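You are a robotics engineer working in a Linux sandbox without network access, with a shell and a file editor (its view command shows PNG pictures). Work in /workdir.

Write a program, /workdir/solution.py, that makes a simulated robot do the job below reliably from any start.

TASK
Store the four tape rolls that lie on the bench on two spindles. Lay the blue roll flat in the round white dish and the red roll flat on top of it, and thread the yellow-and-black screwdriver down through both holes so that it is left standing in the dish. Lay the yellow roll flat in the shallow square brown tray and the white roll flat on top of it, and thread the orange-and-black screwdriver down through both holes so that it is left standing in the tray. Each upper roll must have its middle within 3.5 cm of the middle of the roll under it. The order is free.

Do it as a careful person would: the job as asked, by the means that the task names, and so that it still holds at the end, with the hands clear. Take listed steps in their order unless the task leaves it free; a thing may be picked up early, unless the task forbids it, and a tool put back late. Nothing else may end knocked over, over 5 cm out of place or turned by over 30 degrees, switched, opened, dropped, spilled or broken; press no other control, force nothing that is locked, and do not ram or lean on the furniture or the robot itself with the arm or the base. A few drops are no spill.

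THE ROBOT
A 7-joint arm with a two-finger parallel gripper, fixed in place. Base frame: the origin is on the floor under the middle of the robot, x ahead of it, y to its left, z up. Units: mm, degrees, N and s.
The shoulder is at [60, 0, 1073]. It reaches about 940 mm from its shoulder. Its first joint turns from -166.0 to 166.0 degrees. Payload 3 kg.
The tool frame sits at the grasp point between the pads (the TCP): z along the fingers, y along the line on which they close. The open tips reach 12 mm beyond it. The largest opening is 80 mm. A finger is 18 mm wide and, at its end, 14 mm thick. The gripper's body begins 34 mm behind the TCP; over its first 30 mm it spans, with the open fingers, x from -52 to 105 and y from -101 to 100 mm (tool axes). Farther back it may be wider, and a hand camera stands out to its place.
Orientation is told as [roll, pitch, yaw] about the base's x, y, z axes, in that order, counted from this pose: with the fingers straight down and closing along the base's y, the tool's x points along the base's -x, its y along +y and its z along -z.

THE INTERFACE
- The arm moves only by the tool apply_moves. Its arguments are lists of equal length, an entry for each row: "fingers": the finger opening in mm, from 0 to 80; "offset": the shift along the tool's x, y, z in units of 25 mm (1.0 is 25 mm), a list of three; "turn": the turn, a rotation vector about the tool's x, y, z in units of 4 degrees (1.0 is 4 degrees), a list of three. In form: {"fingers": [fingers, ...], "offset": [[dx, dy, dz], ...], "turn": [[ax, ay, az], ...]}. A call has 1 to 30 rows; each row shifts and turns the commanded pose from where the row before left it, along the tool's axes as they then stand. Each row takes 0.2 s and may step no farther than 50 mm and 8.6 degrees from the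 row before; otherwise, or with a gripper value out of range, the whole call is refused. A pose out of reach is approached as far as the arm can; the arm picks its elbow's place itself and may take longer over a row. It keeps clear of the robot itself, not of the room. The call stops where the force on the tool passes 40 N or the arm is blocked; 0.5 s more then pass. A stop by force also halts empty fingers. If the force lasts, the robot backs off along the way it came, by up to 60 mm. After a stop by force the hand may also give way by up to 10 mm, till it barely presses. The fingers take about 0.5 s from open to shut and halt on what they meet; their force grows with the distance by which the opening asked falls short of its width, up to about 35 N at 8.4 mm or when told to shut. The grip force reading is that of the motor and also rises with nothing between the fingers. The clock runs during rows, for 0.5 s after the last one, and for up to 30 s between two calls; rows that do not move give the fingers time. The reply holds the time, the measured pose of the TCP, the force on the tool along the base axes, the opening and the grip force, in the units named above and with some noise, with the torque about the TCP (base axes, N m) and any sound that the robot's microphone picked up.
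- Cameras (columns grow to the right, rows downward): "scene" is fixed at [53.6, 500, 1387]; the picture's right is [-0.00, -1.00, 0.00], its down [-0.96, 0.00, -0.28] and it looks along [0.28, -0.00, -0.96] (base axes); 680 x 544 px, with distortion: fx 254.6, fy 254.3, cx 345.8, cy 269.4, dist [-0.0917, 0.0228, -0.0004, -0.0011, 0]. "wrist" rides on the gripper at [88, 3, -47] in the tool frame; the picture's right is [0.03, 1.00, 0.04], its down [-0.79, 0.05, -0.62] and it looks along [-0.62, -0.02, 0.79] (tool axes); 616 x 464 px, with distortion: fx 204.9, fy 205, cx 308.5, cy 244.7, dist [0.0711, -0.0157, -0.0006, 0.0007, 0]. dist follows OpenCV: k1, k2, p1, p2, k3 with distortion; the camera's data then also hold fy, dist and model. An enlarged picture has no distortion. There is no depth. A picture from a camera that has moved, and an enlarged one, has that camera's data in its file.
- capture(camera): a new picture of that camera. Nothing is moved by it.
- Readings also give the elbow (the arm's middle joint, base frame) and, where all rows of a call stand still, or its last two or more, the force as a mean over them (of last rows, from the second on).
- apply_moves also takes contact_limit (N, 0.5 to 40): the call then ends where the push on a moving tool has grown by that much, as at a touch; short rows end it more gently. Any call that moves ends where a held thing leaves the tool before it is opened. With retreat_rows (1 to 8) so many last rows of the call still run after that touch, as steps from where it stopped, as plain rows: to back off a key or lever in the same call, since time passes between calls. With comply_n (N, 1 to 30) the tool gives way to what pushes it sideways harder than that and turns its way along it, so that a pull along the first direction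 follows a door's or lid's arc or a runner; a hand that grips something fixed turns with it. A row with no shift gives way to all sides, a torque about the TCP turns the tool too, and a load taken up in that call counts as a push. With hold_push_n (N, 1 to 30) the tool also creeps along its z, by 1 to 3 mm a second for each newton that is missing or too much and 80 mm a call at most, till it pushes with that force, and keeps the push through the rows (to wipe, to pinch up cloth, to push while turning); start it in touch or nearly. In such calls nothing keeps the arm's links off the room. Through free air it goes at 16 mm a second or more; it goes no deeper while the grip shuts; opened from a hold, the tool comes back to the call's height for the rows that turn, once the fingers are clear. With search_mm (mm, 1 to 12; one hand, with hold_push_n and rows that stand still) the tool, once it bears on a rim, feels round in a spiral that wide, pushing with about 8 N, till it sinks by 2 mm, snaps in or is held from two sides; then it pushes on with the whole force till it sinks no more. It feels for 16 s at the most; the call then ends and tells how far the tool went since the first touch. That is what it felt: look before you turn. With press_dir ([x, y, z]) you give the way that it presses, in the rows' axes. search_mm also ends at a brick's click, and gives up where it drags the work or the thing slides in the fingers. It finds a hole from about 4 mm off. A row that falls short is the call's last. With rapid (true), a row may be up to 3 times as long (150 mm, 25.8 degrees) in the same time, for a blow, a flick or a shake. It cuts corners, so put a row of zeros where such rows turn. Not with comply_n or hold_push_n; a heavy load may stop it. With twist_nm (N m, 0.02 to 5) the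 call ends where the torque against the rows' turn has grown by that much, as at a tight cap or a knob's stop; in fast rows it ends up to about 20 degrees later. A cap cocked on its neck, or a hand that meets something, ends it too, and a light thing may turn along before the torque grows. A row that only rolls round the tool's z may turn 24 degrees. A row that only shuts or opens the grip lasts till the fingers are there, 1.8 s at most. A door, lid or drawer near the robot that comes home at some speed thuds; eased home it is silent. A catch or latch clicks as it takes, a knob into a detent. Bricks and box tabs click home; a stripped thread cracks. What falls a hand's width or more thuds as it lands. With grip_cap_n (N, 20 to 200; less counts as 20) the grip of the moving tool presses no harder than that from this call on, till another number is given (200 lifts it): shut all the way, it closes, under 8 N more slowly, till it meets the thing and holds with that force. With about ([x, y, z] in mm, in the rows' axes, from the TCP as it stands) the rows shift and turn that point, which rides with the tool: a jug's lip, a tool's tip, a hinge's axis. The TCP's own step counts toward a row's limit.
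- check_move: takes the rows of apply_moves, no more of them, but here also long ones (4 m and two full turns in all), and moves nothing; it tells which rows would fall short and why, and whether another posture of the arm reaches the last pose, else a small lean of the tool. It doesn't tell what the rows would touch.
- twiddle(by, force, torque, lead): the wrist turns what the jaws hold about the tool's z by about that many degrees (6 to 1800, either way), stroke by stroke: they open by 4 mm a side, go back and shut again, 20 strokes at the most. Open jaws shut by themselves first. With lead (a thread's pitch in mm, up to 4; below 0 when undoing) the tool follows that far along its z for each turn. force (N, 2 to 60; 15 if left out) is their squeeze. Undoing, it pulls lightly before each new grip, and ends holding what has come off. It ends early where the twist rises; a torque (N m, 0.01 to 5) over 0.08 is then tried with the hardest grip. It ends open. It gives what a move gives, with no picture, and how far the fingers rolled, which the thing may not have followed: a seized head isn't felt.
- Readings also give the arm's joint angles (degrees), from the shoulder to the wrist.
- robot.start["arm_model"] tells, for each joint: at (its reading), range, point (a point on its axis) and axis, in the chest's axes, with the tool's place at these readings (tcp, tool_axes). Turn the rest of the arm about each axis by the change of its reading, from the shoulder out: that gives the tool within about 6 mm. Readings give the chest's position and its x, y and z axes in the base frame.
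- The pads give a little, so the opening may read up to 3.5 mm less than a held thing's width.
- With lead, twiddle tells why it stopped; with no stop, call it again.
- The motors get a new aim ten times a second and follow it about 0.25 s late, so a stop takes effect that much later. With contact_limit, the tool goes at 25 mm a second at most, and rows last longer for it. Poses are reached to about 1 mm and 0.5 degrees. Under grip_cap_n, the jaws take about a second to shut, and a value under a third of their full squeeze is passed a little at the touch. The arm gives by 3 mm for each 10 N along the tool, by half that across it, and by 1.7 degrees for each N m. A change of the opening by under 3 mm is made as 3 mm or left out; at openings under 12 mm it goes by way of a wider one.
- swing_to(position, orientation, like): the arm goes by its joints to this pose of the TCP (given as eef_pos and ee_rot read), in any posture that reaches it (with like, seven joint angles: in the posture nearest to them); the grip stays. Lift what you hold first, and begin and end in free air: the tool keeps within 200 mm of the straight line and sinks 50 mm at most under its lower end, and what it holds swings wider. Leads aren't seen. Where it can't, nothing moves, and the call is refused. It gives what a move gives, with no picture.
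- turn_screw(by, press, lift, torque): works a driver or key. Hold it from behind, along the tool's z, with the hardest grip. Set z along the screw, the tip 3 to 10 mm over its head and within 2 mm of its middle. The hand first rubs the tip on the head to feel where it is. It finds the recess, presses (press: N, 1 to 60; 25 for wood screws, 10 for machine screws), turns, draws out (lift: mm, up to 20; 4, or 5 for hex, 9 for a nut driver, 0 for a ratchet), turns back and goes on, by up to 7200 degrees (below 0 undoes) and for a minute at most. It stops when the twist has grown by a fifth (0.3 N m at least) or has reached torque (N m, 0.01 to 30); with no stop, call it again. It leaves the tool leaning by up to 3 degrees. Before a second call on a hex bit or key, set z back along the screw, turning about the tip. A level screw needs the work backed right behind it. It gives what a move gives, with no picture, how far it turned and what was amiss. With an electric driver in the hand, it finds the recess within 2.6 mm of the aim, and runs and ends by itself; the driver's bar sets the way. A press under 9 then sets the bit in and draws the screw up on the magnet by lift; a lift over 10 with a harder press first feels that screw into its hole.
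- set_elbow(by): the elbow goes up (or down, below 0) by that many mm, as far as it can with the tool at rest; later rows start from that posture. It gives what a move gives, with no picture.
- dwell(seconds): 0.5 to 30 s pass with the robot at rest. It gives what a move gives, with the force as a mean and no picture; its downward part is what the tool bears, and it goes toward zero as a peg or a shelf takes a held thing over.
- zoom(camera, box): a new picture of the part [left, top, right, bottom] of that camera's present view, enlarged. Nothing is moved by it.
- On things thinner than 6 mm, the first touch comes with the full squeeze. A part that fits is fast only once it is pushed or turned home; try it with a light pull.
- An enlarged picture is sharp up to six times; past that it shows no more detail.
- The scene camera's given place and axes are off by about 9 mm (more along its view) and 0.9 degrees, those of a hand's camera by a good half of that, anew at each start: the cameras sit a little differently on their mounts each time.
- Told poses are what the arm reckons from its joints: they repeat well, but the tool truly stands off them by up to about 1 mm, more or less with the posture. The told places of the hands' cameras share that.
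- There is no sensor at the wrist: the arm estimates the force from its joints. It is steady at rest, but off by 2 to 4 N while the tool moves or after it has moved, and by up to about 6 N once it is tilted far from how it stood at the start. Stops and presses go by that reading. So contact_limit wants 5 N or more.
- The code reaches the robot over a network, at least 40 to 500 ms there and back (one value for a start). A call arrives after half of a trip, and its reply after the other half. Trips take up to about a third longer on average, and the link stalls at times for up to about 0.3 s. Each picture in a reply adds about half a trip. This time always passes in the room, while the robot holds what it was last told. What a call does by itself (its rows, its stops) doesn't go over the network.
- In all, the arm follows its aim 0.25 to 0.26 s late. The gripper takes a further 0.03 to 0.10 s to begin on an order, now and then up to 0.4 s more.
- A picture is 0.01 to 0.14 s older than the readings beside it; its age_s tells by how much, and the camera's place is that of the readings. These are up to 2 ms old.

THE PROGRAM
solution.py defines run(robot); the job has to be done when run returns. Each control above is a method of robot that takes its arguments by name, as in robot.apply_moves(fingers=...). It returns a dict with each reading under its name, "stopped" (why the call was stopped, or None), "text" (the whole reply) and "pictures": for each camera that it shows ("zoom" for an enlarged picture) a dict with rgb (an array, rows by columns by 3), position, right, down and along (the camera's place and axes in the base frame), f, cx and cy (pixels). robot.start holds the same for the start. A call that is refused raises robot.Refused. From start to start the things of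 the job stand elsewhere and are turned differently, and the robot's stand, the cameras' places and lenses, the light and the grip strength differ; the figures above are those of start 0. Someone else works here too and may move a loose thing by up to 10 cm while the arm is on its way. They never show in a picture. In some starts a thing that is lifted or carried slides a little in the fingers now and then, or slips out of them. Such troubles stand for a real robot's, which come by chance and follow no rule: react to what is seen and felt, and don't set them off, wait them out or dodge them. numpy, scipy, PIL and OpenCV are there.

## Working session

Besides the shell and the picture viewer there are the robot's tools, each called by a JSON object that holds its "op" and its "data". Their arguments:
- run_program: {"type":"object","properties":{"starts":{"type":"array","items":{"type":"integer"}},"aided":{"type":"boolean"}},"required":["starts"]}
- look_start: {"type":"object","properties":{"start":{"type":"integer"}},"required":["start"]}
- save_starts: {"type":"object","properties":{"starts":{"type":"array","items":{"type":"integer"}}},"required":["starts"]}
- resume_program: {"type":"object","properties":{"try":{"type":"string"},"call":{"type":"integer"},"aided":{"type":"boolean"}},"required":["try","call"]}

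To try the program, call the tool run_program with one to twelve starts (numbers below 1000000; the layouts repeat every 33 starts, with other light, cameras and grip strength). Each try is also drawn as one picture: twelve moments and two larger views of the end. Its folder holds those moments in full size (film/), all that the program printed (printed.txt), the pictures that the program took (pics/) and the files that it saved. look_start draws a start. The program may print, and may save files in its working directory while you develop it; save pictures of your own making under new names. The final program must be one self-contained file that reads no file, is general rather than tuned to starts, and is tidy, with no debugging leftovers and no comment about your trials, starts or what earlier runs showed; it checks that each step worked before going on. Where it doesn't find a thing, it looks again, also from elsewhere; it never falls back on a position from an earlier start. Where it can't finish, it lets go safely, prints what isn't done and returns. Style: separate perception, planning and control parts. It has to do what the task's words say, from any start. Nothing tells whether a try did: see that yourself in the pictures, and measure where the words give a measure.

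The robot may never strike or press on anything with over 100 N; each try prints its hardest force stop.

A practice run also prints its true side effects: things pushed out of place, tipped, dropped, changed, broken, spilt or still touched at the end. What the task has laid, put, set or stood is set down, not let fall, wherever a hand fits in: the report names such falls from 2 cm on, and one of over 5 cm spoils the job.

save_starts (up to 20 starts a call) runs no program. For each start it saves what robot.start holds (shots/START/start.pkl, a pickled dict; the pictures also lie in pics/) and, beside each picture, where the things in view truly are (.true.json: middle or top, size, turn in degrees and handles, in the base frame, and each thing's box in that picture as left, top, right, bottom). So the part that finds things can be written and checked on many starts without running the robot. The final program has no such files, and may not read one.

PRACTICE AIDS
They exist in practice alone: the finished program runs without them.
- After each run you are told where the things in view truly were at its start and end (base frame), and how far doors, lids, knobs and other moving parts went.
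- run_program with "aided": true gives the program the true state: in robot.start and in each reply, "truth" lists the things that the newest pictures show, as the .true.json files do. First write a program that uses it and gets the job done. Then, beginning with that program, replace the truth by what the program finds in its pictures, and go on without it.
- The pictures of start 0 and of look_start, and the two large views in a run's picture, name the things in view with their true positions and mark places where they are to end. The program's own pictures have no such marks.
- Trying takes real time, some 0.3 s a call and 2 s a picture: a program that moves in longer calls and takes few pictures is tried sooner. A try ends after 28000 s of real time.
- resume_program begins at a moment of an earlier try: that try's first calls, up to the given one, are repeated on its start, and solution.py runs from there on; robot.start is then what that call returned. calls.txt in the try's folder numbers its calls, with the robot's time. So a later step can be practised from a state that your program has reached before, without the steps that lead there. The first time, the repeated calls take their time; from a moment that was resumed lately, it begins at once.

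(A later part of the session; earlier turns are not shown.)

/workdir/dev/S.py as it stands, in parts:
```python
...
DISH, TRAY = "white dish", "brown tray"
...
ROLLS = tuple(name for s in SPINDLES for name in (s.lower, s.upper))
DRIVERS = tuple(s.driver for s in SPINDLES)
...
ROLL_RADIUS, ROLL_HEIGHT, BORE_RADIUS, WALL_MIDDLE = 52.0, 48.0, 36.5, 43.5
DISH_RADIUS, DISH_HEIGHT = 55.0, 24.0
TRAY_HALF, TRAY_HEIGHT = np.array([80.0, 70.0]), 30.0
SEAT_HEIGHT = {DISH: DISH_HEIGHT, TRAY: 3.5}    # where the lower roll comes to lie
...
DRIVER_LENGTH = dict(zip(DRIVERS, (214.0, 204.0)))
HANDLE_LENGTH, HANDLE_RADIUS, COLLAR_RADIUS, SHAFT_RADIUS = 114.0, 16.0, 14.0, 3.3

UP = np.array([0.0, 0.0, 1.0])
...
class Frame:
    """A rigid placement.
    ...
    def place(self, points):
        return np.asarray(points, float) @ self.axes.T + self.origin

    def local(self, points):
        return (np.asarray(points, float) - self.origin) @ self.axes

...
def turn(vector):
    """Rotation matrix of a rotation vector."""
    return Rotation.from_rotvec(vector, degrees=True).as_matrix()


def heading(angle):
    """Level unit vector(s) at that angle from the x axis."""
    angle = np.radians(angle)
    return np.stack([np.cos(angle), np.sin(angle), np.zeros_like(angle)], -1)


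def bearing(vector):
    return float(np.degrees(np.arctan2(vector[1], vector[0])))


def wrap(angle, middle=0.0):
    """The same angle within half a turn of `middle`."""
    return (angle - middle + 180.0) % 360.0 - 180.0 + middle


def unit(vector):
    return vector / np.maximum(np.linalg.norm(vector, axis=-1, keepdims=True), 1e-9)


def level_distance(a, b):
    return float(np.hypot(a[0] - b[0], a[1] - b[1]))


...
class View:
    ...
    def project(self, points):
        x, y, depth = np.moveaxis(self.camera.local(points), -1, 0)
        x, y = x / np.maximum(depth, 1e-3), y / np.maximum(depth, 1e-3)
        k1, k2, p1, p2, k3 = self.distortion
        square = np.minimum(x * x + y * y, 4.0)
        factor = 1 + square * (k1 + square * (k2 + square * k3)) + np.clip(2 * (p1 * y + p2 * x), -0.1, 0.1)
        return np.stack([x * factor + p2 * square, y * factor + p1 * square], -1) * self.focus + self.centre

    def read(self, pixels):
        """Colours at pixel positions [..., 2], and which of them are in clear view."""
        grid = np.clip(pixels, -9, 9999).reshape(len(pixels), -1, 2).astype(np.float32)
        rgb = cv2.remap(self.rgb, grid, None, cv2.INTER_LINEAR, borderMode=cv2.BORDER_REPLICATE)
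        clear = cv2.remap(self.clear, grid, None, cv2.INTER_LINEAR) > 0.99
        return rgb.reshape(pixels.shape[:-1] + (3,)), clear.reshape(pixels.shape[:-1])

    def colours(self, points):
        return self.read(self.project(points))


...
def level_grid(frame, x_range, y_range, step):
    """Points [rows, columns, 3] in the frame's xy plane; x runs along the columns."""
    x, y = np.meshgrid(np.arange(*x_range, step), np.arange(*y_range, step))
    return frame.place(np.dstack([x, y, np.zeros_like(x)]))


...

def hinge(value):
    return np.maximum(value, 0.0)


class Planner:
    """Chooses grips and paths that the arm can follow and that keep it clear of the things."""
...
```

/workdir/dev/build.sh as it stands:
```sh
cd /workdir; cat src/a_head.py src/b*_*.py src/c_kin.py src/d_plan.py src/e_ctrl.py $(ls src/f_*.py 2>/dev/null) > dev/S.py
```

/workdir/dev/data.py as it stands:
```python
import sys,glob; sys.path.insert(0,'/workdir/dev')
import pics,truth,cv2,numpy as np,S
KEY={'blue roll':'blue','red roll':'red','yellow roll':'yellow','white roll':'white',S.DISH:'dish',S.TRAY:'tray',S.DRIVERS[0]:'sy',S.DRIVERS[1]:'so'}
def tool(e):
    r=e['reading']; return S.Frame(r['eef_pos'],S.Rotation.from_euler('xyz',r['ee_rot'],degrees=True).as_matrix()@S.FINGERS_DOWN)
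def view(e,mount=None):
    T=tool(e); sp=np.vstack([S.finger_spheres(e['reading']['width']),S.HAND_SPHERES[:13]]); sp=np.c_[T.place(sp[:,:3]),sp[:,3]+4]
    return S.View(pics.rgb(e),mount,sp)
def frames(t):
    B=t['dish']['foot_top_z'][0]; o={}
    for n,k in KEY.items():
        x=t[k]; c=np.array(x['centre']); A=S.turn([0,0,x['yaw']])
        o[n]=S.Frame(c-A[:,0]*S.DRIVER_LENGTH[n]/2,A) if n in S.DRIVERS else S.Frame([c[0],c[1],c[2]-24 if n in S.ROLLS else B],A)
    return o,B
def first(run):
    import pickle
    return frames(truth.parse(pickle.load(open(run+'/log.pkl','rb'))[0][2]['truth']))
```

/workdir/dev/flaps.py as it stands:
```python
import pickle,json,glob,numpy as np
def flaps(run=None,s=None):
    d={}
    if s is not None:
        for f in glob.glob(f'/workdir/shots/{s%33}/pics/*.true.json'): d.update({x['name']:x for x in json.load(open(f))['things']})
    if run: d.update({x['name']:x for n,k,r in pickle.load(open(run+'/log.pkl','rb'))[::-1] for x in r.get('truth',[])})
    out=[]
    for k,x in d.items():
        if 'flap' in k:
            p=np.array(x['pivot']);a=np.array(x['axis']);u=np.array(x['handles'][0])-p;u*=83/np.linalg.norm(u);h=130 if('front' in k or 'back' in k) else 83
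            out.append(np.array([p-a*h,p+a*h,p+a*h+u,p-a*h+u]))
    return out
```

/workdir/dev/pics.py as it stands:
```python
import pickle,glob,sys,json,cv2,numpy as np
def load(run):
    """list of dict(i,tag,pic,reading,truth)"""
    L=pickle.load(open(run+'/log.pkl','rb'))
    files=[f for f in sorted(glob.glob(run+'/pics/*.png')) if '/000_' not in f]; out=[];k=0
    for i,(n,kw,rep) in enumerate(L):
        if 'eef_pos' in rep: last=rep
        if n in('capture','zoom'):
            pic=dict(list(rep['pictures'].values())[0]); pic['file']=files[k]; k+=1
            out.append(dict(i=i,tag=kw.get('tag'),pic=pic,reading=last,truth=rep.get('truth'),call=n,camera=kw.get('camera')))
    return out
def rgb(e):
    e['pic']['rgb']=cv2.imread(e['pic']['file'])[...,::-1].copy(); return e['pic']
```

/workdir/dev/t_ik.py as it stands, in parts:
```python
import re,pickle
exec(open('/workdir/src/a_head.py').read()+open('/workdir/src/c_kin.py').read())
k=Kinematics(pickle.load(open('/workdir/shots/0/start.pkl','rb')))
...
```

View /workdir/view/s.png

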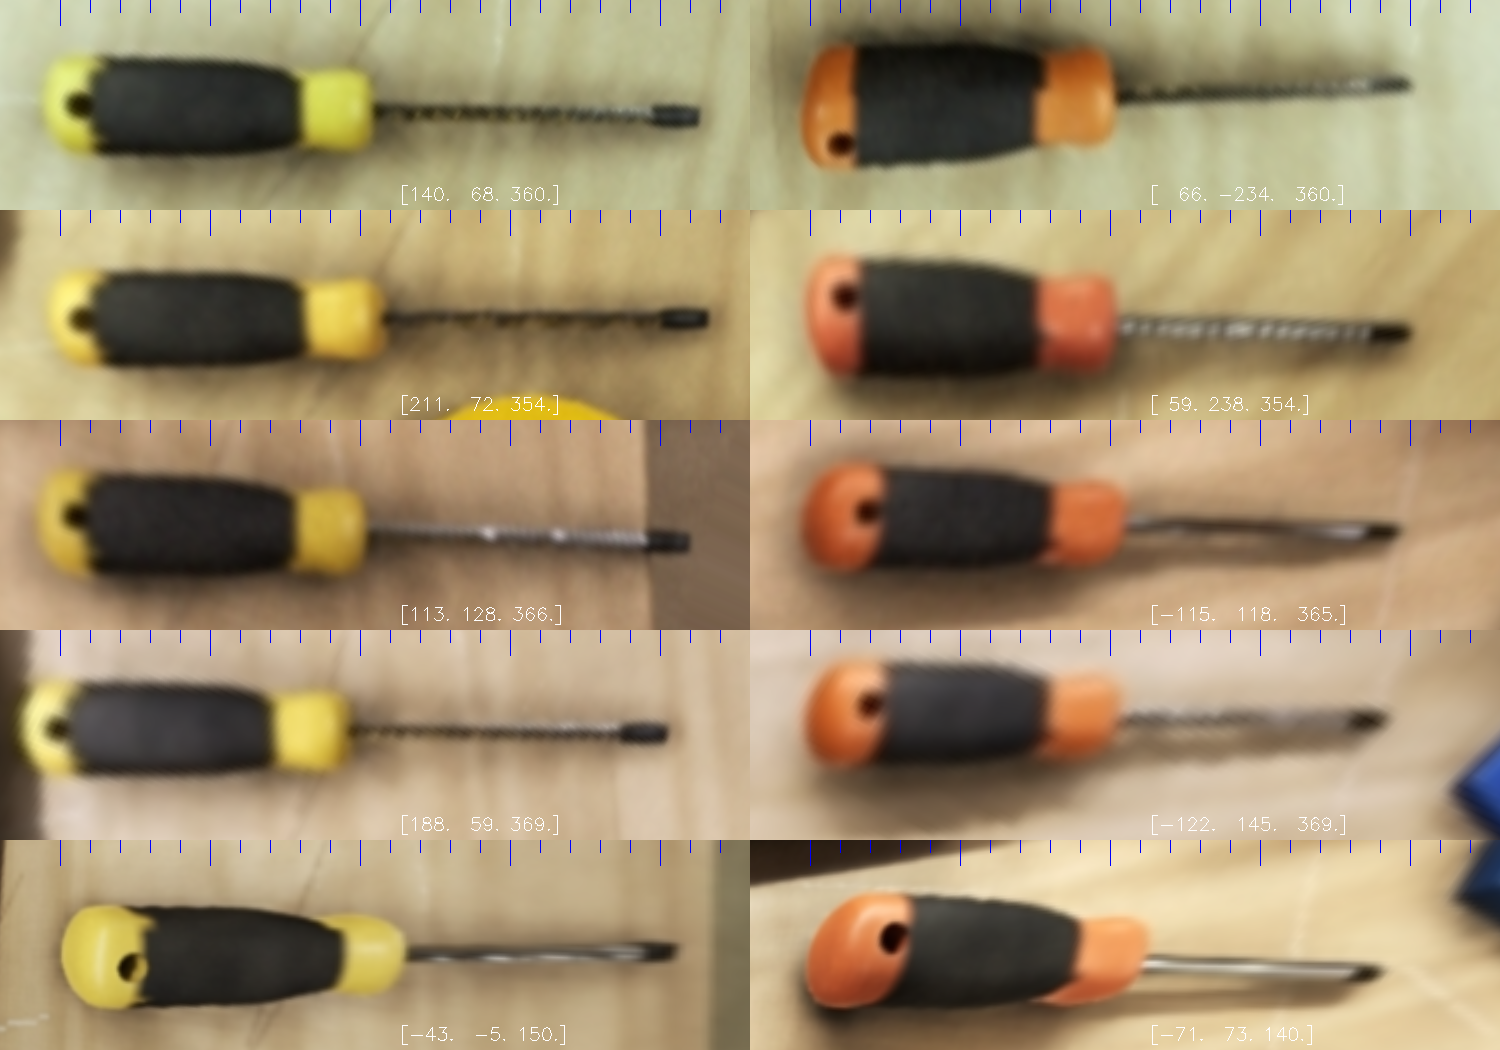

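```bash
cd /workdir
python3 - <<'E'
s=open('src/a_head.py').read()
s=s.replace("HANDLE_LENGTH, HANDLE_RADIUS, COLLAR_RADIUS, SHAFT_RADIUS = 114.0, 16.0, 14.0, 3.3","HANDLE_LENGTH = dict(zip(DRIVERS, (110.0, 103.0)))\nHANDLE_RADIUS, COLLAR_RADIUS, SHAFT_RADIUS = 16.0, 13.5, 3.0")
open('src/a_head.py','w').write(s)
E
cat > src/b2_shapes.py <<'E'
# ---- what the things look like ----

PAINTS = {  # hue, its tolerance, range of saturation, range of brightness against the surroundings
    "blue": (222, 25, (0.35, 1.0), (0.0, 9.0)),
    "red": (-2, 12, (0.45, 1.0), (0.0, 9.0)),
    "yellow": (54, 14, (0.50, 1.0), (0.5, 9.0)),
    "orange": (17, 12, (0.52, 1.0), (0.5, 9.0)),
    "brown": (30, 13, (0.42, 1.0), (0.0, 9.0)),
    "white": (0, 180, (0.0, 0.32), (0.7, 9.0)),
    "black": (0, 180, (0.0, 0.40), (0.0, 0.6)),
}

# Points on a thing's edges with the directions across and along them, and spots of known paint.
Looks = namedtuple("Looks", "edges across along spots")


def paint_match(paint, rgb, surroundings):
    """From 0 to 1: how well each colour passes for that paint."""
    hsv = cv2.cvtColor(rgb.reshape(1, -1, 3), cv2.COLOR_RGB2HSV).reshape(rgb.shape)
    hue, tolerance, saturations, brightnesses = PAINTS[paint]
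    brightness = hsv[..., 2] / (surroundings + 1.0)
    misses = (hinge(np.abs(wrap(hsv[..., 0] - hue)) - tolerance) / 8,
              np.abs(hsv[..., 1] - np.clip(hsv[..., 1], *saturations)) / 0.14,
              np.abs(brightness - np.clip(brightness, *brightnesses)) / 0.25)
    return hinge(1 - sum(misses))


def circle(radius, height, count=60):
    angles = np.arange(count) * 360.0 / count
    return radius * heading(angles) + height * UP, heading(angles), heading(angles + 90)


def straight(points, across, along):
    return points, np.broadcast_to(across, points.shape), np.broadcast_to(along, points.shape)


def looks(name, eye):
    """The look of a thing from `eye`, all in the thing's own frame."""
    paint = name.split()[0]
    if name in ROLLS:
        edges = [circle(ROLL_RADIUS, ROLL_HEIGHT), circle(CORE_RADIUS, ROLL_HEIGHT)]
        spots = {paint: circle((ROLL_RADIUS + CORE_RADIUS) / 2, ROLL_HEIGHT, 30)[0]}
    elif name == DISH:
        edges = [circle(DISH_RADIUS, DISH_HEIGHT, 90)]
        spots = {paint: np.vstack([circle(radius, DISH_HEIGHT, 10)[0] for radius in (14, 30, 47)])}
    elif name == TRAY:
        edges = []
        for angle, inset in product((0.0, 90.0, 180.0, 270.0), (0.0, TRAY_WALL)):
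            across, along = heading(angle), heading(angle + 90)
            side = (across + np.linspace(-0.9, 0.9, 14)[:, None] * along) * [*(TRAY_HALF - inset), 0]
            edges.append(straight(side + TRAY_HEIGHT * UP, across, along))
        spots = {paint: level_grid(Frame(TRAY_HEIGHT * UP), (-66, 67), (-55, 56), 22).reshape(-1, 3)}
    else:
        axis, handle = heading(0.0), HANDLE_LENGTH[name]
        front = unit(eye * [0, 1, 1])
        side = np.cross(axis, front)

        def skin(shares, angles):
            shares, angles = (a.reshape(-1, 1) for a in np.meshgrid(shares, np.radians(angles)))
            radii = np.interp(shares, *zip(*HANDLE_PROFILE))
            return shares * handle * axis + radii * (np.cos(angles) * front + np.sin(angles) * side)

        shaft = np.linspace(handle + 10, DRIVER_LENGTH[name] - 6, 12)[:, None] * axis
        edges = [straight(skin(np.linspace(0.12, 0.92, 18), (-90, 90)), side, axis),
                 straight(skin(BLACK_BAND, np.linspace(-50, 50, 7)), axis, side),
                 straight(np.vstack([shaft - SHAFT_RADIUS * side, shaft + SHAFT_RADIUS * side]), side, axis)]
        spots = {"black": skin(np.linspace(0.26, 0.7, 6), (-40, 0, 40)),
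                 paint: skin((0.06, 0.84, 0.92), (-40, -15, 15, 40))}
    return Looks(*map(np.vstack, zip(*edges)), spots)


# ---- fitting a thing to a picture ----

SLIDE, SLIDE_AND_SPIN, SHIFT, ANY_MOTION = (0, 1), (0, 1, 5), (0, 1, 2), (0, 1, 2, 3, 4, 5)

Sighting = namedtuple("Sighting", "score frame seen")


def trace_edges(look, frame, view, reach):
    """For each edge point: how far off the picture has its edge, how strong that is, and if it is in view."""
    offsets = np.linspace(-reach, reach, 25)
    pixels = view.project(frame.place(look.edges[:, None] + offsets[:, None] * look.across[:, None]))
    rgb, clear = view.read(pixels)
    spacing = np.linalg.norm(pixels[:, 2] - pixels[:, 0], axis=1)[:, None] + 1e-6
    slopes = np.linalg.norm(rgb[:, 2:] - rgb[:, :-2], axis=2) / spacing / (rgb.max((1, 2))[:, None] + 30)
    slopes = cv2.GaussianBlur(slopes, (5, 1), 1.0)
    peaks = np.where((slopes[:, 1:-1] >= slopes[:, :-2]) & (slopes[:, 1:-1] > slopes[:, 2:]), slopes[:, 1:-1], 0)
    offsets = offsets[2:-2]
    best = (peaks * np.exp(-(offsets / reach) ** 2)).argmax(1)
    strength = np.clip((peaks[np.arange(len(best)), best] - 0.025) / 0.08, 0, 1)
    seen = clear[:, 6:-6].all(1)
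    return offsets[best], strength * seen, seen


def fit(name, frame, view, freedom, reaches=(7.0, 5.0, 3.5, 3.5)):
    """Moves the frame, in the ways that `freedom` allows, until the thing's edges lie on the picture's."""
    eye, lever = view.camera.origin, 50.0
    for reach in reaches:
        look = looks(name, frame.local(eye))
        offsets, strength, _ = trace_edges(look, frame, view, reach)
        points = frame.place(look.edges)
        found = frame.place(look.edges + offsets[:, None] * look.across)
        normals = unit(np.cross(found - eye, look.along @ frame.axes.T))
        misses = ((found - points) * normals).sum(1)
        pivot = points.mean(0)
        effects = np.hstack([normals, np.cross(points - pivot, normals) / lever])[:, freedom]
        motion, weights = np.zeros(6), strength
        for spread in (reach / 2, reach / 4, reach / 6, reach / 6):
            weighted = effects.T * weights
            change = np.linalg.solve(weighted @ effects + 0.02 * np.eye(len(freedom)), weighted @ misses)
            weights = strength / (1 + ((misses - effects @ change) / spread) ** 2)
        motion[list(freedom)] = np.clip(change, -12, 12)
        spin = turn(np.degrees(motion[3:] / lever))
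        frame = Frame(pivot + motion[:3] + spin @ (frame.origin - pivot), spin @ frame.axes)
    return frame


def rate(name, frame, view):
    """How well the picture bears out that the thing is there, and how much of it is in view."""
    look = looks(name, frame.local(view.camera.origin))
    offsets, strength, seen = trace_edges(look, frame, view, 3.5)
    edge_score = (strength / (1 + (offsets / 1.6) ** 4)).sum() / (seen.sum() + 2)
    middle = frame.place(look.edges.mean(0))
    around = view.colours(level_grid(Frame(middle), (-100, 101), (-100, 101), 20))[0]
    surroundings = np.median(around.max(2))
    paint_scores = []
    for paint, spots in look.spots.items():
        rgb, clear = view.colours(frame.place(spots))
        paint_scores.append((paint_match(paint, rgb, surroundings) * clear).sum() / (clear.sum() + 0.5))
    rate.last = edge_score, paint_scores, surroundings  #DEV
    return Sighting(edge_score * min(paint_scores), frame, seen.mean())


E
python3 - <<'E'
s=open('/workdir/src/a_head.py').read()
s=s.replace("DISH_RADIUS, DISH_HEIGHT =","CORE_RADIUS = 39.3                              # where the tape ends and its card core begins\nDISH_RADIUS, DISH_HEIGHT =")
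s=s.replace("TRAY_HALF, TRAY_HEIGHT = np.array([80.0, 70.0]), 30.0","TRAY_HALF, TRAY_HEIGHT, TRAY_WALL = np.array([80.0, 70.0]), 30.0, 5.0")
s=s.replace("16.0, 13.5, 3.0\n","16.0, 13.5, 3.0\nHANDLE_PROFILE = ((0.0, 6.0), (0.04, 12.5), (0.13, 16.0), (0.5, 16.0), (0.77, 12.5), (0.92, 13.5), (1.0, 10.0))\nBLACK_BAND = (0.185, 0.78)                      # like the profile, in shares of the handle's length\n")
s=s.replace("def level_distance","def hinge(value):\n    return np.maximum(value, 0.0)\n\n\ndef level_distance")
open('/workdir/src/a_head.py','w').write(s)
s=open('/workdir/src/d_plan.py').read()
s=s.replace("def hinge(value):\n    return np.maximum(value, 0.0)\n\n\n","")
open('/workdir/src/d_plan.py','w').write(s)
E
sh dev/build.sh
cat > dev/t_fit.py <<'E'
import sys; sys.path.insert(0,'dev')
from data import *
import collections,pickle
runs=sorted(glob.glob('runs/010_*')+glob.glob('runs/009_*'))+['runs/008_start4']
st=collections.defaultdict(list); col=collections.defaultdict(list); tiles=[]
for run in runs:
    L=[e for e in pics.load(run) if e['tag'] in('survey','calib','high 0','low 0')]
    try: F,B=first(run)
    except KeyError: F,B=frames(truth.load(int(run.split('start')[1])))
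    for e in L:
        v=view(e)
        for n,f in F.items():
            if S.rate(n,f,v).seen<.8: continue
            fr=S.SLIDE_AND_SPIN if n in S.DRIVERS or n==S.TRAY else S.SLIDE
            c=[S.rate(n,S.fit(n,S.Frame(f.origin+[dx,dy,0],f.axes),v,fr),v) for dx,dy in((0,0),(7,0),(-7,0),(0,7),(0,-7))]
            b=max(c,key=lambda x:x.score); S.rate(n,b.frame,v); ed,ps,sur=S.rate.last
            st[n].append((ed,min(ps),np.linalg.norm(b.frame.origin-f.origin)))
            lk=S.looks(n,b.frame.local(v.camera.origin))
            for p,sp in lk.spots.items():
                rgb=np.median(v.colours(b.frame.place(sp))[0],0); h=cv2.cvtColor(rgb[None,None],cv2.COLOR_RGB2HSV)[0,0]; col[n,p].append((S.wrap(h[0],S.PAINTS[p][0]),h[1],h[2]/sur))
            if n==S.TRAY and len(st[n])%4==0: tiles.append(v.colours(S.level_grid(b.frame@S.Frame([0,0,30]),(-100,100),(-90,90),.66))[0][...,::-1].astype(np.uint8))
q=lambda a:' | '.join(' '.join('%.2f'%x for x in r) for r in np.percentile(a,[0,5,50,95,100],axis=0).T)
for n in st: print(n,len(st[n]),q(st[n]))
for n in col: print(n,q(col[n]))
cv2.imwrite('view/s.png',np.vstack([np.hstack(tiles[i:i+5]) for i in(0,5,10)]))
E
time python3 dev/t_fit.py
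```

```text
yellow roll 45 0.29 0.40 0.73 0.87 0.91 | 0.35 0.70 0.98 0.98 0.98 | 0.89 1.28 6.04 10.93 11.56
white dish 84 0.43 0.51 0.88 0.97 0.97 | 0.98 0.98 0.98 0.98 0.98 | 1.25 1.74 6.20 11.39 13.39
brown tray 53 0.42 0.51 0.64 0.72 0.75 | 0.99 0.99 0.99 0.99 0.99 | 0.90 1.81 5.37 10.83 14.60
yellow screwdriver 46 0.39 0.48 0.73 0.86 0.88 | 0.05 0.46 0.73 0.94 0.96 | 1.61 2.21 8.01 15.54 16.76
orange screwdriver 37 0.36 0.60 0.76 0.86 0.90 | 0.45 0.50 0.74 0.93 0.96 | 2.56 3.23 8.16 14.79 15.77
blue roll 61 0.38 0.45 0.78 0.87 0.90 | 0.81 0.98 0.98 0.98 0.98 | 0.74 1.84 5.65 10.69 12.07
red roll 42 0.25 0.33 0.71 0.78 0.86 | 0.45 0.82 0.98 0.98 0.98 | 1.22 3.25 7.49 13.48 14.96
white roll 62 0.35 0.50 0.80 0.89 0.90 | 0.74 0.92 0.98 0.98 0.98 | 0.16 0.94 6.85 11.70 15.53
('yellow roll', 'yellow') 39.19 41.13 49.88 57.46 57.89 | 0.58 0.66 0.79 0.90 0.91 | 0.71 1.08 1.21 1.42 1.80
('white dish', 'white') -177.06 -114.76 47.40 171.82 178.85 | 0.00 0.01 0.07 0.13 0.16 | 1.20 1.24 1.36 1.73 1.89
('brown tray', 'brown') 23.61 24.82 28.41 35.48 36.35 | 0.50 0.52 0.57 0.63 0.63 | 0.67 0.69 0.87 0.97 0.99
('yellow screwdriver', 'black') -29.88 -23.07 37.67 91.25 126.24 | 0.05 0.06 0.15 0.39 0.63 | 0.13 0.19 0.23 0.35 0.46
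('yellow screwdriver', 'yellow') 23.31 41.08 47.06 60.69 61.70 | 0.40 0.45 0.57 0.66 0.72 | 0.34 0.66 1.06 1.16 1.35
('orange screwdriver', 'black') -10.91 -3.40 30.44 76.33 87.61 | 0.05 0.08 0.17 0.40 0.45 | 0.12 0.16 0.22 0.46 0.58
('orange screwdriver', 'orange') 12.95 14.40 20.19 26.84 27.64 | 0.49 0.52 0.69 0.77 0.80 | 0.61 0.74 0.93 1.05 1.19
('blue roll', 'blue') 217.56 218.92 222.55 225.70 226.53 | 0.64 0.70 0.77 0.82 0.84 | 0.69 0.70 1.00 1.29 1.44
('red roll', 'red') -6.25 -4.70 2.07 6.06 10.95 | 0.67 0.69 0.87 0.92 0.94 | 0.64 0.67 0.86 0.99 1.07
('white roll', 'white') -41.72 17.03 40.21 63.75 77.59 | 0.02 0.06 0.20 0.27 0.29 | 1.39 1.48 1.83 2.27 2.52Traceback (most recent call last):
  File "/workdir/dev/t_fit.py", line 25, in <module>
    cv2.imwrite('view/s.png',np.vstack([np.hstack(tiles[i:i+5]) for i in(0,5,10)]))
                             ~~~~~~~~~^^^^^^^^^^^^^^^^^^^^^^^^^^^^^^^^^^^^^^^^^^^^
    return _nx.concatenate(arrs, 0, dtype=dtype, casting=casting)
           ~~~~~~~~~~~~~~~^^^^^^^^^^^^^^^^^^^^^^^^^^^^^^^^^^^^^^^
ValueError: all the input array dimensions except for the concatenation axis must match exactly, but along dimension 1, the array at index 0 has size 1520 and the array at index 2 has size 912

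real	0m10.136s
user	0m10.137s
sys	0m0.168s
```

View /workdir/view/s.png

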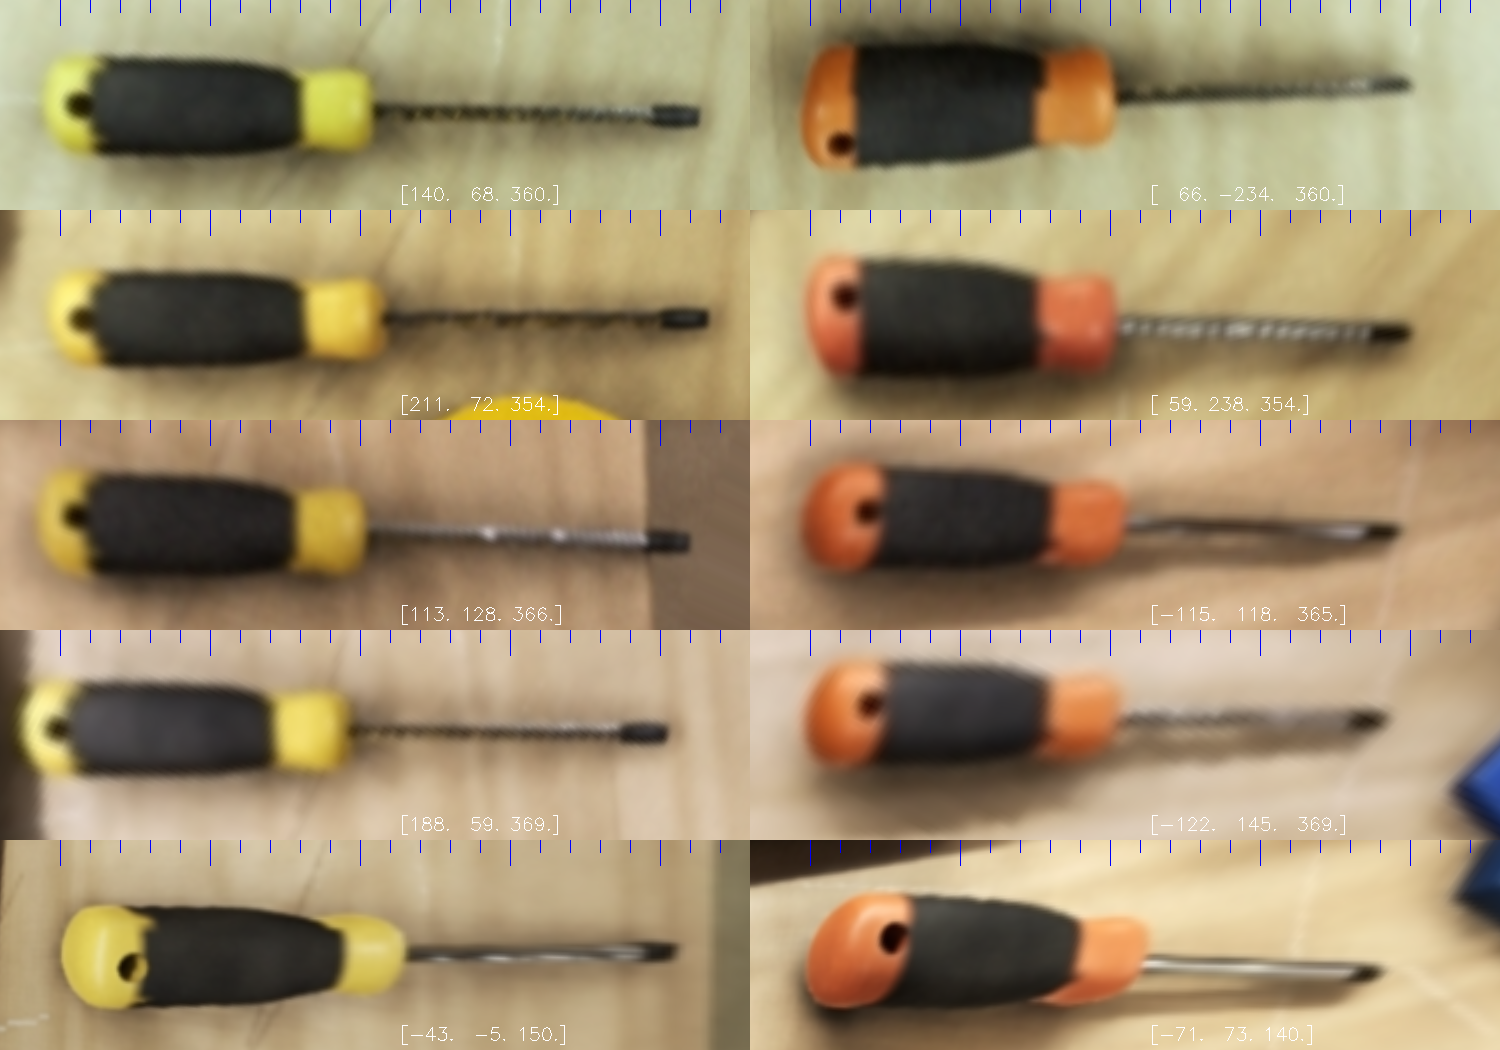

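```bash
cd /workdir && python3 - <<'E'
s=open('/workdir/src/b2_shapes.py').read()
s=s.replace('(54, 14, (0.50, 1.0)','(51, 14, (0.45, 1.0)').replace('(17, 12, (0.52, 1.0)','(18, 11, (0.48, 1.0)').replace('(30, 13, (0.42, 1.0)','(29, 11, (0.45, 1.0)').replace('(0.0, 0.32), (0.7, 9.0)','(0.0, 0.33), (1.0, 9.0)').replace('(-2, 12, (0.45, 1.0)','(-1, 13, (0.50, 1.0)')
open('/workdir/src/b2_shapes.py','w').write(s)
E
sh dev/build.sh
cat > dev/t_cal.py <<'E'
import sys; sys.path.insert(0,'dev')
from data import *
import pickle
from scipy.optimize import least_squares
runs=sorted(glob.glob('runs/009_*'))+['runs/008_start4']; M={}
RIM={n:48. for n in S.ROLLS}; RIM[S.DISH]=24.
for run in runs:
    L=[e for e in pics.load(run) if e['tag'] in('survey','calib')]
    F,B=frames(truth.load(int(run.split('start')[1]))); R=[]
    for e in L:
        v=view(e)
        for n in RIM:
            f=F[n]
            if S.rate(n,f,v).seen<.9: continue
            c=[S.rate(n,S.fit(n,S.fit(n,S.Frame(f.origin+[dx,dy,0],f.axes),v,S.SLIDE,(7,5)),v,S.SHIFT,(5,3.5,3.5)),v) for dx,dy in((0,0),(7,0),(-7,0),(0,7),(0,-7))]
            b=max(c,key=lambda x:x.score); p=b.frame.place(RIM[n]*S.UP)
            if b.score>.45 and S.unit(v.camera.origin-p)[2]>.55: R.append((v.told,n,v.camera.local(p)))
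    names=sorted({r[1] for r in R})
    for foc in(0,1):
        def res(x):
            m=S.Frame(x[:3],S.turn(x[3:6])); o=[x[:3]/5*.4,x[3:6]/.5*.4,[x[7]*(.3 if foc else 100)]]
            for t,n,c in R:
                i=8+2*names.index(n); p=(t@m).local([x[i],x[i+1],x[6]+RIM[n]]); o.append(np.cross(S.unit(c*[1,1,1+x[7]/100]),p))
            return np.concatenate(o)
        s=least_squares(res,np.r_[np.zeros(6),B+10,0,np.ravel([F[n].origin[:2] for n in names])],loss='soft_l1',f_scale=.7); x=s.x
        err=x[8:].reshape(-1,2)-[F[n].origin[:2] for n in names]
        print(run[5:],len(L),len(R),x[:3].round(1),x[3:6].round(2),'f%%%.2f'%x[7],'dB %.1f'%(x[6]-B),'rms %.2f max %.2f'%(np.sqrt(np.mean(s.fun[7:]**2)*3),abs(s.fun[7:]).max()),'err',np.linalg.norm(err,axis=1).round(1))
        if not foc: M[run]=x[:6]
pickle.dump(M,open('/tmp/mounts.pkl','wb'))
E
time python3 dev/t_cal.py
```

```text
009_start1 7 17 [ 5.5 -3.7  3.6] [ 0.48  0.12 -0.32] f%0.00 dB 0.6 rms 0.26 max 0.47 err [0.6 0.5 0.5 0.2 1.1]
009_start1 7 17 [ 5.4 -3.5  2.8] [ 0.49  0.13 -0.32] f%0.21 dB 0.7 rms 0.26 max 0.51 err [0.6 0.4 0.4 0.4 1.1]
009_start17 7 15 [1.2 2.8 0.1] [ 0.05 -0.13 -0.61] f%0.00 dB 1.1 rms 0.19 max 0.28 err [0.5 2.3 0.3 0.5 0.6]
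009_start17 7 15 [ 1.2  2.8 -1. ] [ 0.05 -0.14 -0.61] f%0.34 dB 1.1 rms 0.17 max 0.24 err [0.4 2.2 0.3 0.5 0.5]
009_start19 7 17 [  2.8  -2.1 -12.8] [ 0.19 -0.02  0.  ] f%0.00 dB 0.7 rms 0.14 max 0.30 err [0.4 1.1 0.7 0.6 0.6]
009_start19 7 17 [  2.8  -2.  -12.9] [ 0.19 -0.02  0.  ] f%0.02 dB 0.7 rms 0.13 max 0.30 err [0.4 1.1 0.7 0.6 0.6]
009_start2 7 17 [-2.4 -2.4 -0.1] [ 0.2  -0.33 -0.01] f%0.00 dB -0.0 rms 0.19 max 0.26 err [0.4 0.3 1.  1.3 1.5]
009_start2 7 17 [-2.4 -2.4 -1.4] [ 0.19 -0.33 -0.01] f%0.37 dB -0.1 rms 0.16 max 0.25 err [0.5 0.4 1.  1.2 1.5]
009_start3 7 17 [1.4 0.  9.2] [ 0.62 -0.27 -0.16] f%0.00 dB -1.8 rms 0.58 max 1.15 err [0.9 1.  1.4 1.8 0.5]
009_start3 7 17 [ 1.4 -0.4  7.4] [ 0.56 -0.28 -0.16] f%0.68 dB -2.3 rms 0.56 max 1.18 err [1.1 1.3 1.7 2.1 0.6]
009_start30 7 22 [-0.8 -7.7 -3.3] [-0.09  0.59  0.02] f%0.00 dB 0.0 rms 0.28 max 0.47 err [0.3 0.3 0.9 0.4 0.6]
009_start30 7 22 [-0.8 -7.7 -3.3] [-0.09  0.59  0.02] f%0.02 dB 0.0 rms 0.27 max 0.47 err [0.3 0.3 0.9 0.4 0.6]
009_start5 7 18 [-2.5  2.9 -9.4] [-0.18  0.26  0.23] f%-0.00 dB -0.4 rms 0.27 max 0.43 err [2.  2.3 0.8 2.  1.4]
009_start5 7 18 [-2.6  2.9 -9.2] [-0.17  0.26  0.23] f%-0.07 dB -0.4 rms 0.27 max 0.42 err [2.  2.3 0.8 2.  1.4]
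009_start8 7 18 [ 1.3 -4.4  4. ] [-0.32  0.03  0.32] f%-0.00 dB -0.1 rms 0.20 max 0.25 err [0.4 1.3 1.1 0.9 1.2]
009_start8 7 18 [ 1.3 -4.4  4.2] [-0.31  0.03  0.32] f%-0.05 dB -0.1 rms 0.20 max 0.25 err [0.4 1.3 1.1 0.9 1.2]
008_start4 7 17 [ 1.7 -2.7 -2.4] [ 0.48 -0.43  0.01] f%0.00 dB 0.6 rms 0.20 max 0.28 err [0.7 1.3 1.5 1.  1.2]
008_start4 7 17 [ 1.7 -2.7 -2.6] [ 0.48 -0.43  0.01] f%0.06 dB 0.6 rms 0.20 max 0.27 err [0.7 1.3 1.5 1.  1.2]
real	0m7.416s
user	0m7.448s
sys	0m0.142s
```

```bash
cd /workdir
cat > src/b3_search.py <<'E'
# ---- searching a picture ----

def likely_places(name, view, middle, radius):
    """Where within `radius` of `middle`, and at its height, the thing may be lying flat."""
    step, margin = 2.5, 48
    look = looks(name, 1000 * UP)
    anchor = (look.edges.min(0) + look.edges.max(0)) / 2 * [1, 1, 0]
    span = (-radius - margin * step, radius + (margin + 0.5) * step)
    face = look.edges[:, 2].mean() * UP
    grid = level_grid(Frame(middle + face), span, span, step)
    rgb, clear = view.colours(grid)
    brightness = rgb.max(2)
    slope_x, slope_y = (cv2.Sobel(rgb, -1, *order) / (cv2.dilate(brightness, None)[..., None] + 30)
                        for order in ((1, 0), (0, 1)))
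    slopes = [np.linalg.norm(slope_x * x + slope_y * y, axis=2) for x, y, _ in np.float32(heading(np.arange(8) * 22.5))]
    layers = {k: np.clip(2.5 * (slopes[k] - slopes[k - 4]), 0, 1) for k in range(8)}
    for paint in look.spots:
        layers[paint] = paint_match(paint, rgb, cv2.blur(brightness, (81, 81)))
    layers = {key: cv2.GaussianBlur(np.where(clear, layer, 0.2).astype(np.float32), (0, 0), 0.7)
              for key, layer in layers.items()}
    size = len(grid) - 2 * margin

    def tally(points, keys, yaw):
        total = np.zeros((size, size), np.float32)
        for (x, y, _), key in zip(np.rint((points - anchor) @ turn(yaw * UP).T / step).astype(int) + margin, keys):
            total += layers[key][y:y + size, x:x + size]
        return total / len(points)

    best, best_yaw = np.zeros((2, size, size), np.float32)
    directions = np.array([bearing(across) for across in look.across])
    for yaw in range(0, 360 if name in DRIVERS else 180 if name == TRAY else 1, 6):
        score = tally(look.edges, np.rint((directions + yaw) / 22.5).astype(int) % 8, yaw)
        for paint, spots in look.spots.items():
            score *= tally(spots, [paint] * len(spots), yaw)
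        best_yaw[score > best] = yaw
        best = np.maximum(best, score)
    peaks = np.argwhere((best == cv2.dilate(best, np.ones((7, 7)))) & (best > 0.06))
    places = []
    for peak in sorted(map(tuple, peaks), key=lambda peak: -best[peak])[:5]:
        axes = turn(best_yaw[peak] * UP)
        places.append(Frame(grid[peak] - face - axes @ anchor, axes))
    return places


def search(name, view, middle, radius):
    """Sightings of the thing lying flat near `middle`."""
    freedom = SLIDE_AND_SPIN if name in DRIVERS or name == TRAY else SLIDE
    return [rate(name, fit(name, place, view, freedom), view) for place in likely_places(name, view, middle, radius)]


E
sh dev/build.sh
cat > dev/t_search.py <<'E'
import sys,time; sys.path.insert(0,'dev')
from data import *
import collections,pickle
M=pickle.load(open('/tmp/mounts.pkl','rb'))
runs=sorted(glob.glob('runs/010_*')+glob.glob('runs/009_*'))+['runs/008_start4']
good=collections.defaultdict(list); bad=collections.defaultdict(list); cal=sys.argv[1]=='1'
for run in runs:
    if cal and run not in M: continue
    L=[e for e in pics.load(run) if e['tag'] in('survey','high 0')+(('calib',) if cal else ())]
    F,B=frames(truth.load(int(run.split('start')[1])))
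    for e in L:
        v=view(e,S.Frame(M[run][:3],S.turn(M[run][3:])) if cal else None); t=time.time()
        for n,f in F.items():
            mid=v.camera.origin+230*S.heading(S.bearing(v.camera.axes[:,2])); mid[2]=f.origin[2]
            c=S.search(n,v,mid,400); vis=S.rate(n,f,v).seen>.8 and abs(f.origin-mid).max()<330 and S.unit(v.camera.origin-f.origin)[2]>.6
            isg=lambda x:np.linalg.norm(x.frame.origin-f.origin)<22
            g=max([x for x in c if isg(x)],key=lambda x:x.score,default=None)
            if vis: good[n].append((round(g.score,2) if g else 0,round(np.linalg.norm(g.frame.origin-f.origin),1) if g else 0,run[5:],e['i']))
            bad[n]+=[(round(x.score,2),round(x.seen,2),int(np.linalg.norm(x.frame.origin-f.origin)),run[5:],e['i']) for x in c if not isg(x) and x.seen>.4 and (not g or x.score>g.score)]
f=lambda L:' '.join(','.join(map(str,x)) for x in L)
for n in good: print(n,len(good[n]),np.percentile([g[0] for g in good[n]],[10,50]).round(2),np.percentile([g[1] for g in good[n]],[50,90,100]).round(1),f(sorted(good[n])[:3]),'\n    BAD',f(sorted(bad[n])[-3:]))
print(time.time()-t)
E
(python3 dev/t_search.py 1 > /tmp/o1 &  python3 dev/t_search.py 0; wait; cat /tmp/o1)
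```

```text
yellow roll 29 [0. 0.] [0. 0. 0.] 0,0,008_start4,4 0,0,008_start4,6 0,0,009_start1,2 
    BAD 0.14,1.0,691,009_start8,6 0.16,1.0,31,008_start4,6 0.19,0.57,420,009_start17,6
white dish 35 [0. 0.] [0. 0. 0.] 0,0,008_start4,2 0,0,008_start4,4 0,0,009_start1,2 
    BAD 0.19,1.0,318,010_start5,10 0.22,1.0,335,010_start8,2 0.27,1.0,327,010_start5,10
brown tray 31 [0. 0.] [0. 0. 0.] 0,0,008_start4,4 0,0,008_start4,6 0,0,009_start1,2 
    BAD 0.28,0.61,1019,008_start4,2 0.32,1.0,331,010_start8,10 0.33,0.54,913,009_start3,6
yellow screwdriver 22 [0. 0.] [ 0.   0.  14.1] 0,0,009_start1,2 0,0,009_start17,2 0,0,009_start19,2 
    BAD 0.14,1.0,412,008_start4,4 0.2,1.0,99,009_start3,4 0.26,1.0,99,009_start3,2
orange screwdriver 15 [0. 0.] [0. 0. 0.] 0,0,008_start4,6 0,0,009_start1,2 0,0,009_start17,2 
    BAD 0.03,1.0,647,009_start5,2 0.03,1.0,650,009_start1,4 0.16,1.0,442,008_start4,4
blue roll 30 [0. 0.] [0. 0. 0.] 0,0,008_start4,2 0,0,008_start4,4 0,0,009_start1,4 
    BAD 0.03,1.0,87,010_start5,10 0.04,0.78,86,009_start5,4 0.05,1.0,82,009_start30,6
white roll 30 [0. 0.] [0. 0. 0.] 0,0,008_start4,2 0,0,008_start4,4 0,0,009_start1,4 
    BAD 0.17,1.0,622,009_start30,2 0.17,1.0,777,008_start4,6 0.18,1.0,180,010_start5,10
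red roll 18 [0. 0.] [0. 0. 0.] 0,0,008_start4,2 0,0,009_start1,6 0,0,009_start17,6 
    BAD 0.16,1.0,22,009_start2,2 0.16,1.0,29,009_start1,6 0.17,0.68,28,009_start1,4
1.0397660732269287
yellow roll 17 [0. 0.] [0. 0. 0.] 0,0,008_start4,4 0,0,008_start4,6 0,0,009_start1,2 
    BAD 0.17,1.0,30,008_start4,6 0.17,1.0,114,008_start4,12 0.22,1.0,105,009_start30,12
brown tray 33 [0. 0.] [0. 0. 0.] 0,0,008_start4,4 0,0,008_start4,6 0,0,008_start4,14 
    BAD 0.28,0.69,1014,008_start4,2 0.28,1.0,252,009_start30,4 0.29,0.61,1016,008_start4,2
yellow screwdriver 9 [0. 0.] [ 0.   3.2 16.1] 0,0,009_start1,2 0,0,009_start17,2 0,0,009_start19,2 
    BAD 0.16,1.0,178,009_start3,2 0.23,1.0,101,009_start3,4 0.25,1.0,108,009_start3,2
orange screwdriver 9 [0. 0.] [0. 0. 0.] 0,0,008_start4,6 0,0,009_start1,2 0,0,009_start17,2 
    BAD 0.09,1.0,631,009_start1,4 0.12,1.0,428,008_start4,4 0.12,1.0,449,009_start3,14
blue roll 43 [0. 0.] [0. 0. 0.] 0,0,008_start4,2 0,0,008_start4,4 0,0,008_start4,8 
    BAD 0.05,1.0,89,009_start30,6 0.07,0.55,88,008_start4,12 0.1,0.42,90,009_start2,12
white roll 34 [0. 0.] [0. 0. 0.] 0,0,008_start4,2 0,0,008_start4,4 0,0,008_start4,8 
    BAD 0.16,0.85,379,009_start2,10 0.17,1.0,168,009_start1,6 0.23,1.0,458,009_start30,8
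white dish 54 [0. 0.] [0. 0. 0.] 0,0,008_start4,2 0,0,008_start4,4 0,0,008_start4,8 
    BAD 0.19,1.0,37,009_start3,6 0.21,0.51,292,009_start8,6 0.21,1.0,481,009_start3,2
red roll 14 [0. 0.] [ 0.   0.  13.5] 0,0,008_start4,2 0,0,009_start1,6 0,0,009_start17,6 
    BAD 0.15,0.92,72,009_start1,10 0.17,0.62,72,009_start2,10 0.18,1.0,31,009_start2,2
0.9984612464904785
```

```bash
cd /workdir && sed -i 's/Frame(grid\[peak\] - face/Frame(grid[margin:, margin:][peak] - face/' src/b3_search.py && sh dev/build.sh && (python3 dev/t_search.py 1 > /tmp/o1 &  python3 dev/t_search.py 0; wait; cat /tmp/o1)
```

```text
yellow roll 29 [0.45 0.71] [ 6.7  9.8 12.4] 0.35,6.7,009_start19,2 0.39,7.0,009_start5,4 0.43,4.4,009_start5,2 
    BAD 0.37,1.0,777,009_start30,6 0.38,1.0,201,009_start19,2 0.48,1.0,233,009_start5,4
white dish 35 [0.55 0.89] [ 7.6 11.6 13.4] 0.5,11.7,009_start19,2 0.51,4.9,009_start5,4 0.51,6.5,010_start5,18 
    BAD 0.26,0.93,638,009_start17,2 0.26,1.0,392,009_start17,2 0.29,1.0,393,009_start17,2
brown tray 31 [0.55 0.63] [ 6.7  9.4 17.4] 0.47,6.9,009_start1,2 0.47,10.5,009_start2,6 0.5,4.6,009_start2,4 
    BAD 0.53,0.81,34,009_start30,6 0.54,1.0,612,009_start30,6 0.56,0.78,28,009_start1,6
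yellow screwdriver 22 [0.49 0.67] [ 9.  14.6 16.2] 0.27,13.2,009_start1,2 0.48,8.7,009_start19,2 0.49,14.8,009_start3,4 
    BAD 0.29,0.96,388,009_start1,2 0.3,1.0,556,010_start8,18 0.43,0.91,377,009_start17,4
orange screwdriver 15 [0.49 0.64] [ 6.5 11.7 14.7] 0.44,12.5,009_start1,2 0.48,7.9,009_start3,2 0.5,14.7,008_start4,6 
    BAD 0.35,0.8,657,010_start5,10 0.36,1.0,997,009_start5,6 0.39,0.85,1113,010_start5,10
blue roll 30 [0.67 0.76] [ 5.9  9.7 12. ] 0.45,3.2,009_start5,6 0.56,6.9,009_start19,6 0.67,8.8,009_start19,4 
    BAD 0.35,0.47,48,010_start19,2 0.38,0.66,910,009_start17,2 0.44,0.48,914,009_start2,6
white roll 30 [0.66 0.8 ] [ 7.3 11.7 17.2] 0.52,9.8,009_start5,6 0.55,8.8,009_start5,4 0.64,8.3,010_start5,18 
    BAD 0.48,0.61,191,010_start17,2 0.5,1.0,241,010_start28,18 0.54,1.0,170,010_start8,2
red roll 18 [0.66 0.7 ] [ 6.5 11.3 14.4] 0.6,6.9,009_start5,6 0.65,6.4,009_start2,2 0.66,3.0,010_start28,10 
    BAD 0.26,1.0,1191,009_start19,2 0.27,1.0,1173,010_start28,18 0.3,0.88,1247,009_start2,6
0.9459033012390137
yellow roll 17 [0.56 0.74] [0.8 1.7 1.9] 0.44,0.3,009_start1,2 0.51,0.2,009_start19,2 0.6,0.8,009_start1,4 
    BAD 0.35,0.91,749,008_start4,2 0.37,1.0,768,009_start30,6 0.38,1.0,701,008_start4,10
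brown tray 33 [0.49 0.59] [ 3.4  4.9 21.2] 0.41,21.2,009_start2,14 0.44,3.4,009_start1,14 0.49,1.4,008_start4,14 
    BAD 0.54,1.0,619,009_start2,10 0.55,1.0,484,009_start2,10 0.55,1.0,603,009_start30,6
yellow screwdriver 9 [0.41 0.65] [3.9 5.5 5.9] 0.3,2.4,009_start1,2 0.44,5.9,009_start19,2 0.57,5.3,008_start4,6 
    BAD 0.4,0.84,60,009_start30,12 0.44,0.8,373,009_start17,4 0.46,1.0,99,009_start17,4
orange screwdriver 9 [0.42 0.61] [2.8 4.7 6.6] 0.41,4.0,009_start1,2 0.42,3.1,009_start3,2 0.5,6.6,009_start17,2 
    BAD 0.31,1.0,863,009_start5,6 0.32,1.0,580,009_start30,6 0.34,1.0,669,009_start30,6
blue roll 43 [0.74 0.77] [0.4 1.1 1.7] 0.72,1.5,009_start5,4 0.73,0.3,009_start8,6 0.73,0.9,008_start4,4 
    BAD 0.3,1.0,899,009_start1,2 0.31,0.61,908,009_start17,2 0.48,0.47,900,009_start2,6
white roll 34 [0.81 0.84] [1.1 1.7 1.8] 0.79,1.3,009_start2,4 0.8,1.3,009_start2,2 0.81,0.5,009_start8,10 
    BAD 0.43,0.65,183,009_start2,6 0.44,0.8,186,009_start8,2 0.46,0.57,165,009_start30,2
white dish 54 [0.8 0.9] [1.1 1.6 2.5] 0.76,1.2,009_start5,14 0.77,0.3,009_start5,12 0.77,1.8,009_start30,12 
    BAD 0.27,0.81,634,009_start17,2 0.27,1.0,566,009_start17,2 0.29,1.0,397,009_start17,2
red roll 14 [0.67 0.7 ] [0.8 1.3 1.7] 0.65,1.3,009_start30,8 0.66,1.0,009_start2,2 0.68,0.2,009_start30,4 
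    BAD 0.27,0.42,49,008_start4,14 0.27,1.0,1198,009_start19,2 0.27,1.0,1275,008_start4,6
0.9871349334716797
```

```bash
cd /workdir && python3 - <<'E'
import sys,pickle; sys.path.insert(0,'dev')
from data import *
M=pickle.load(open('/tmp/mounts.pkl','rb')); tiles=[]
for run in ['runs/009_start2','runs/009_start19','runs/008_start4','runs/009_start1']:
    F,B=frames(truth.load(int(run.split('start')[1]))); f=F[S.TRAY]; row=[]
    L=pics.load(run); k=[i for i,e in enumerate(L) if e['tag'].startswith('over yellow roll')][0]
    for e in [L[k],L[k-1]]+L[:k-1]:
        v=view(e,S.Frame(M[run][:3],S.turn(M[run][3:])))
        if S.rate(S.TRAY,f,v).seen<.8 and len(row)>0: continue
        im=v.colours(S.level_grid(f@S.Frame([0,0,30]),(-105,105),(-95,95),.6))[0][...,::-1].astype(np.uint8).copy()
        for p in S.looks(S.TRAY,0).edges: cv2.circle(im,(round((p[0]+105)/.6),round((p[1]+95)/.6)),1,(255,255,0),-1)
        cv2.putText(im,str(f.local(v.camera.origin).round()),(60,160),0,.6,(255,255,255)); row.append(im)
    tiles.append(np.hstack(row[:5]))
cv2.imwrite('view/s.png',np.vstack(tiles))
E
```

```text
(no output)
```

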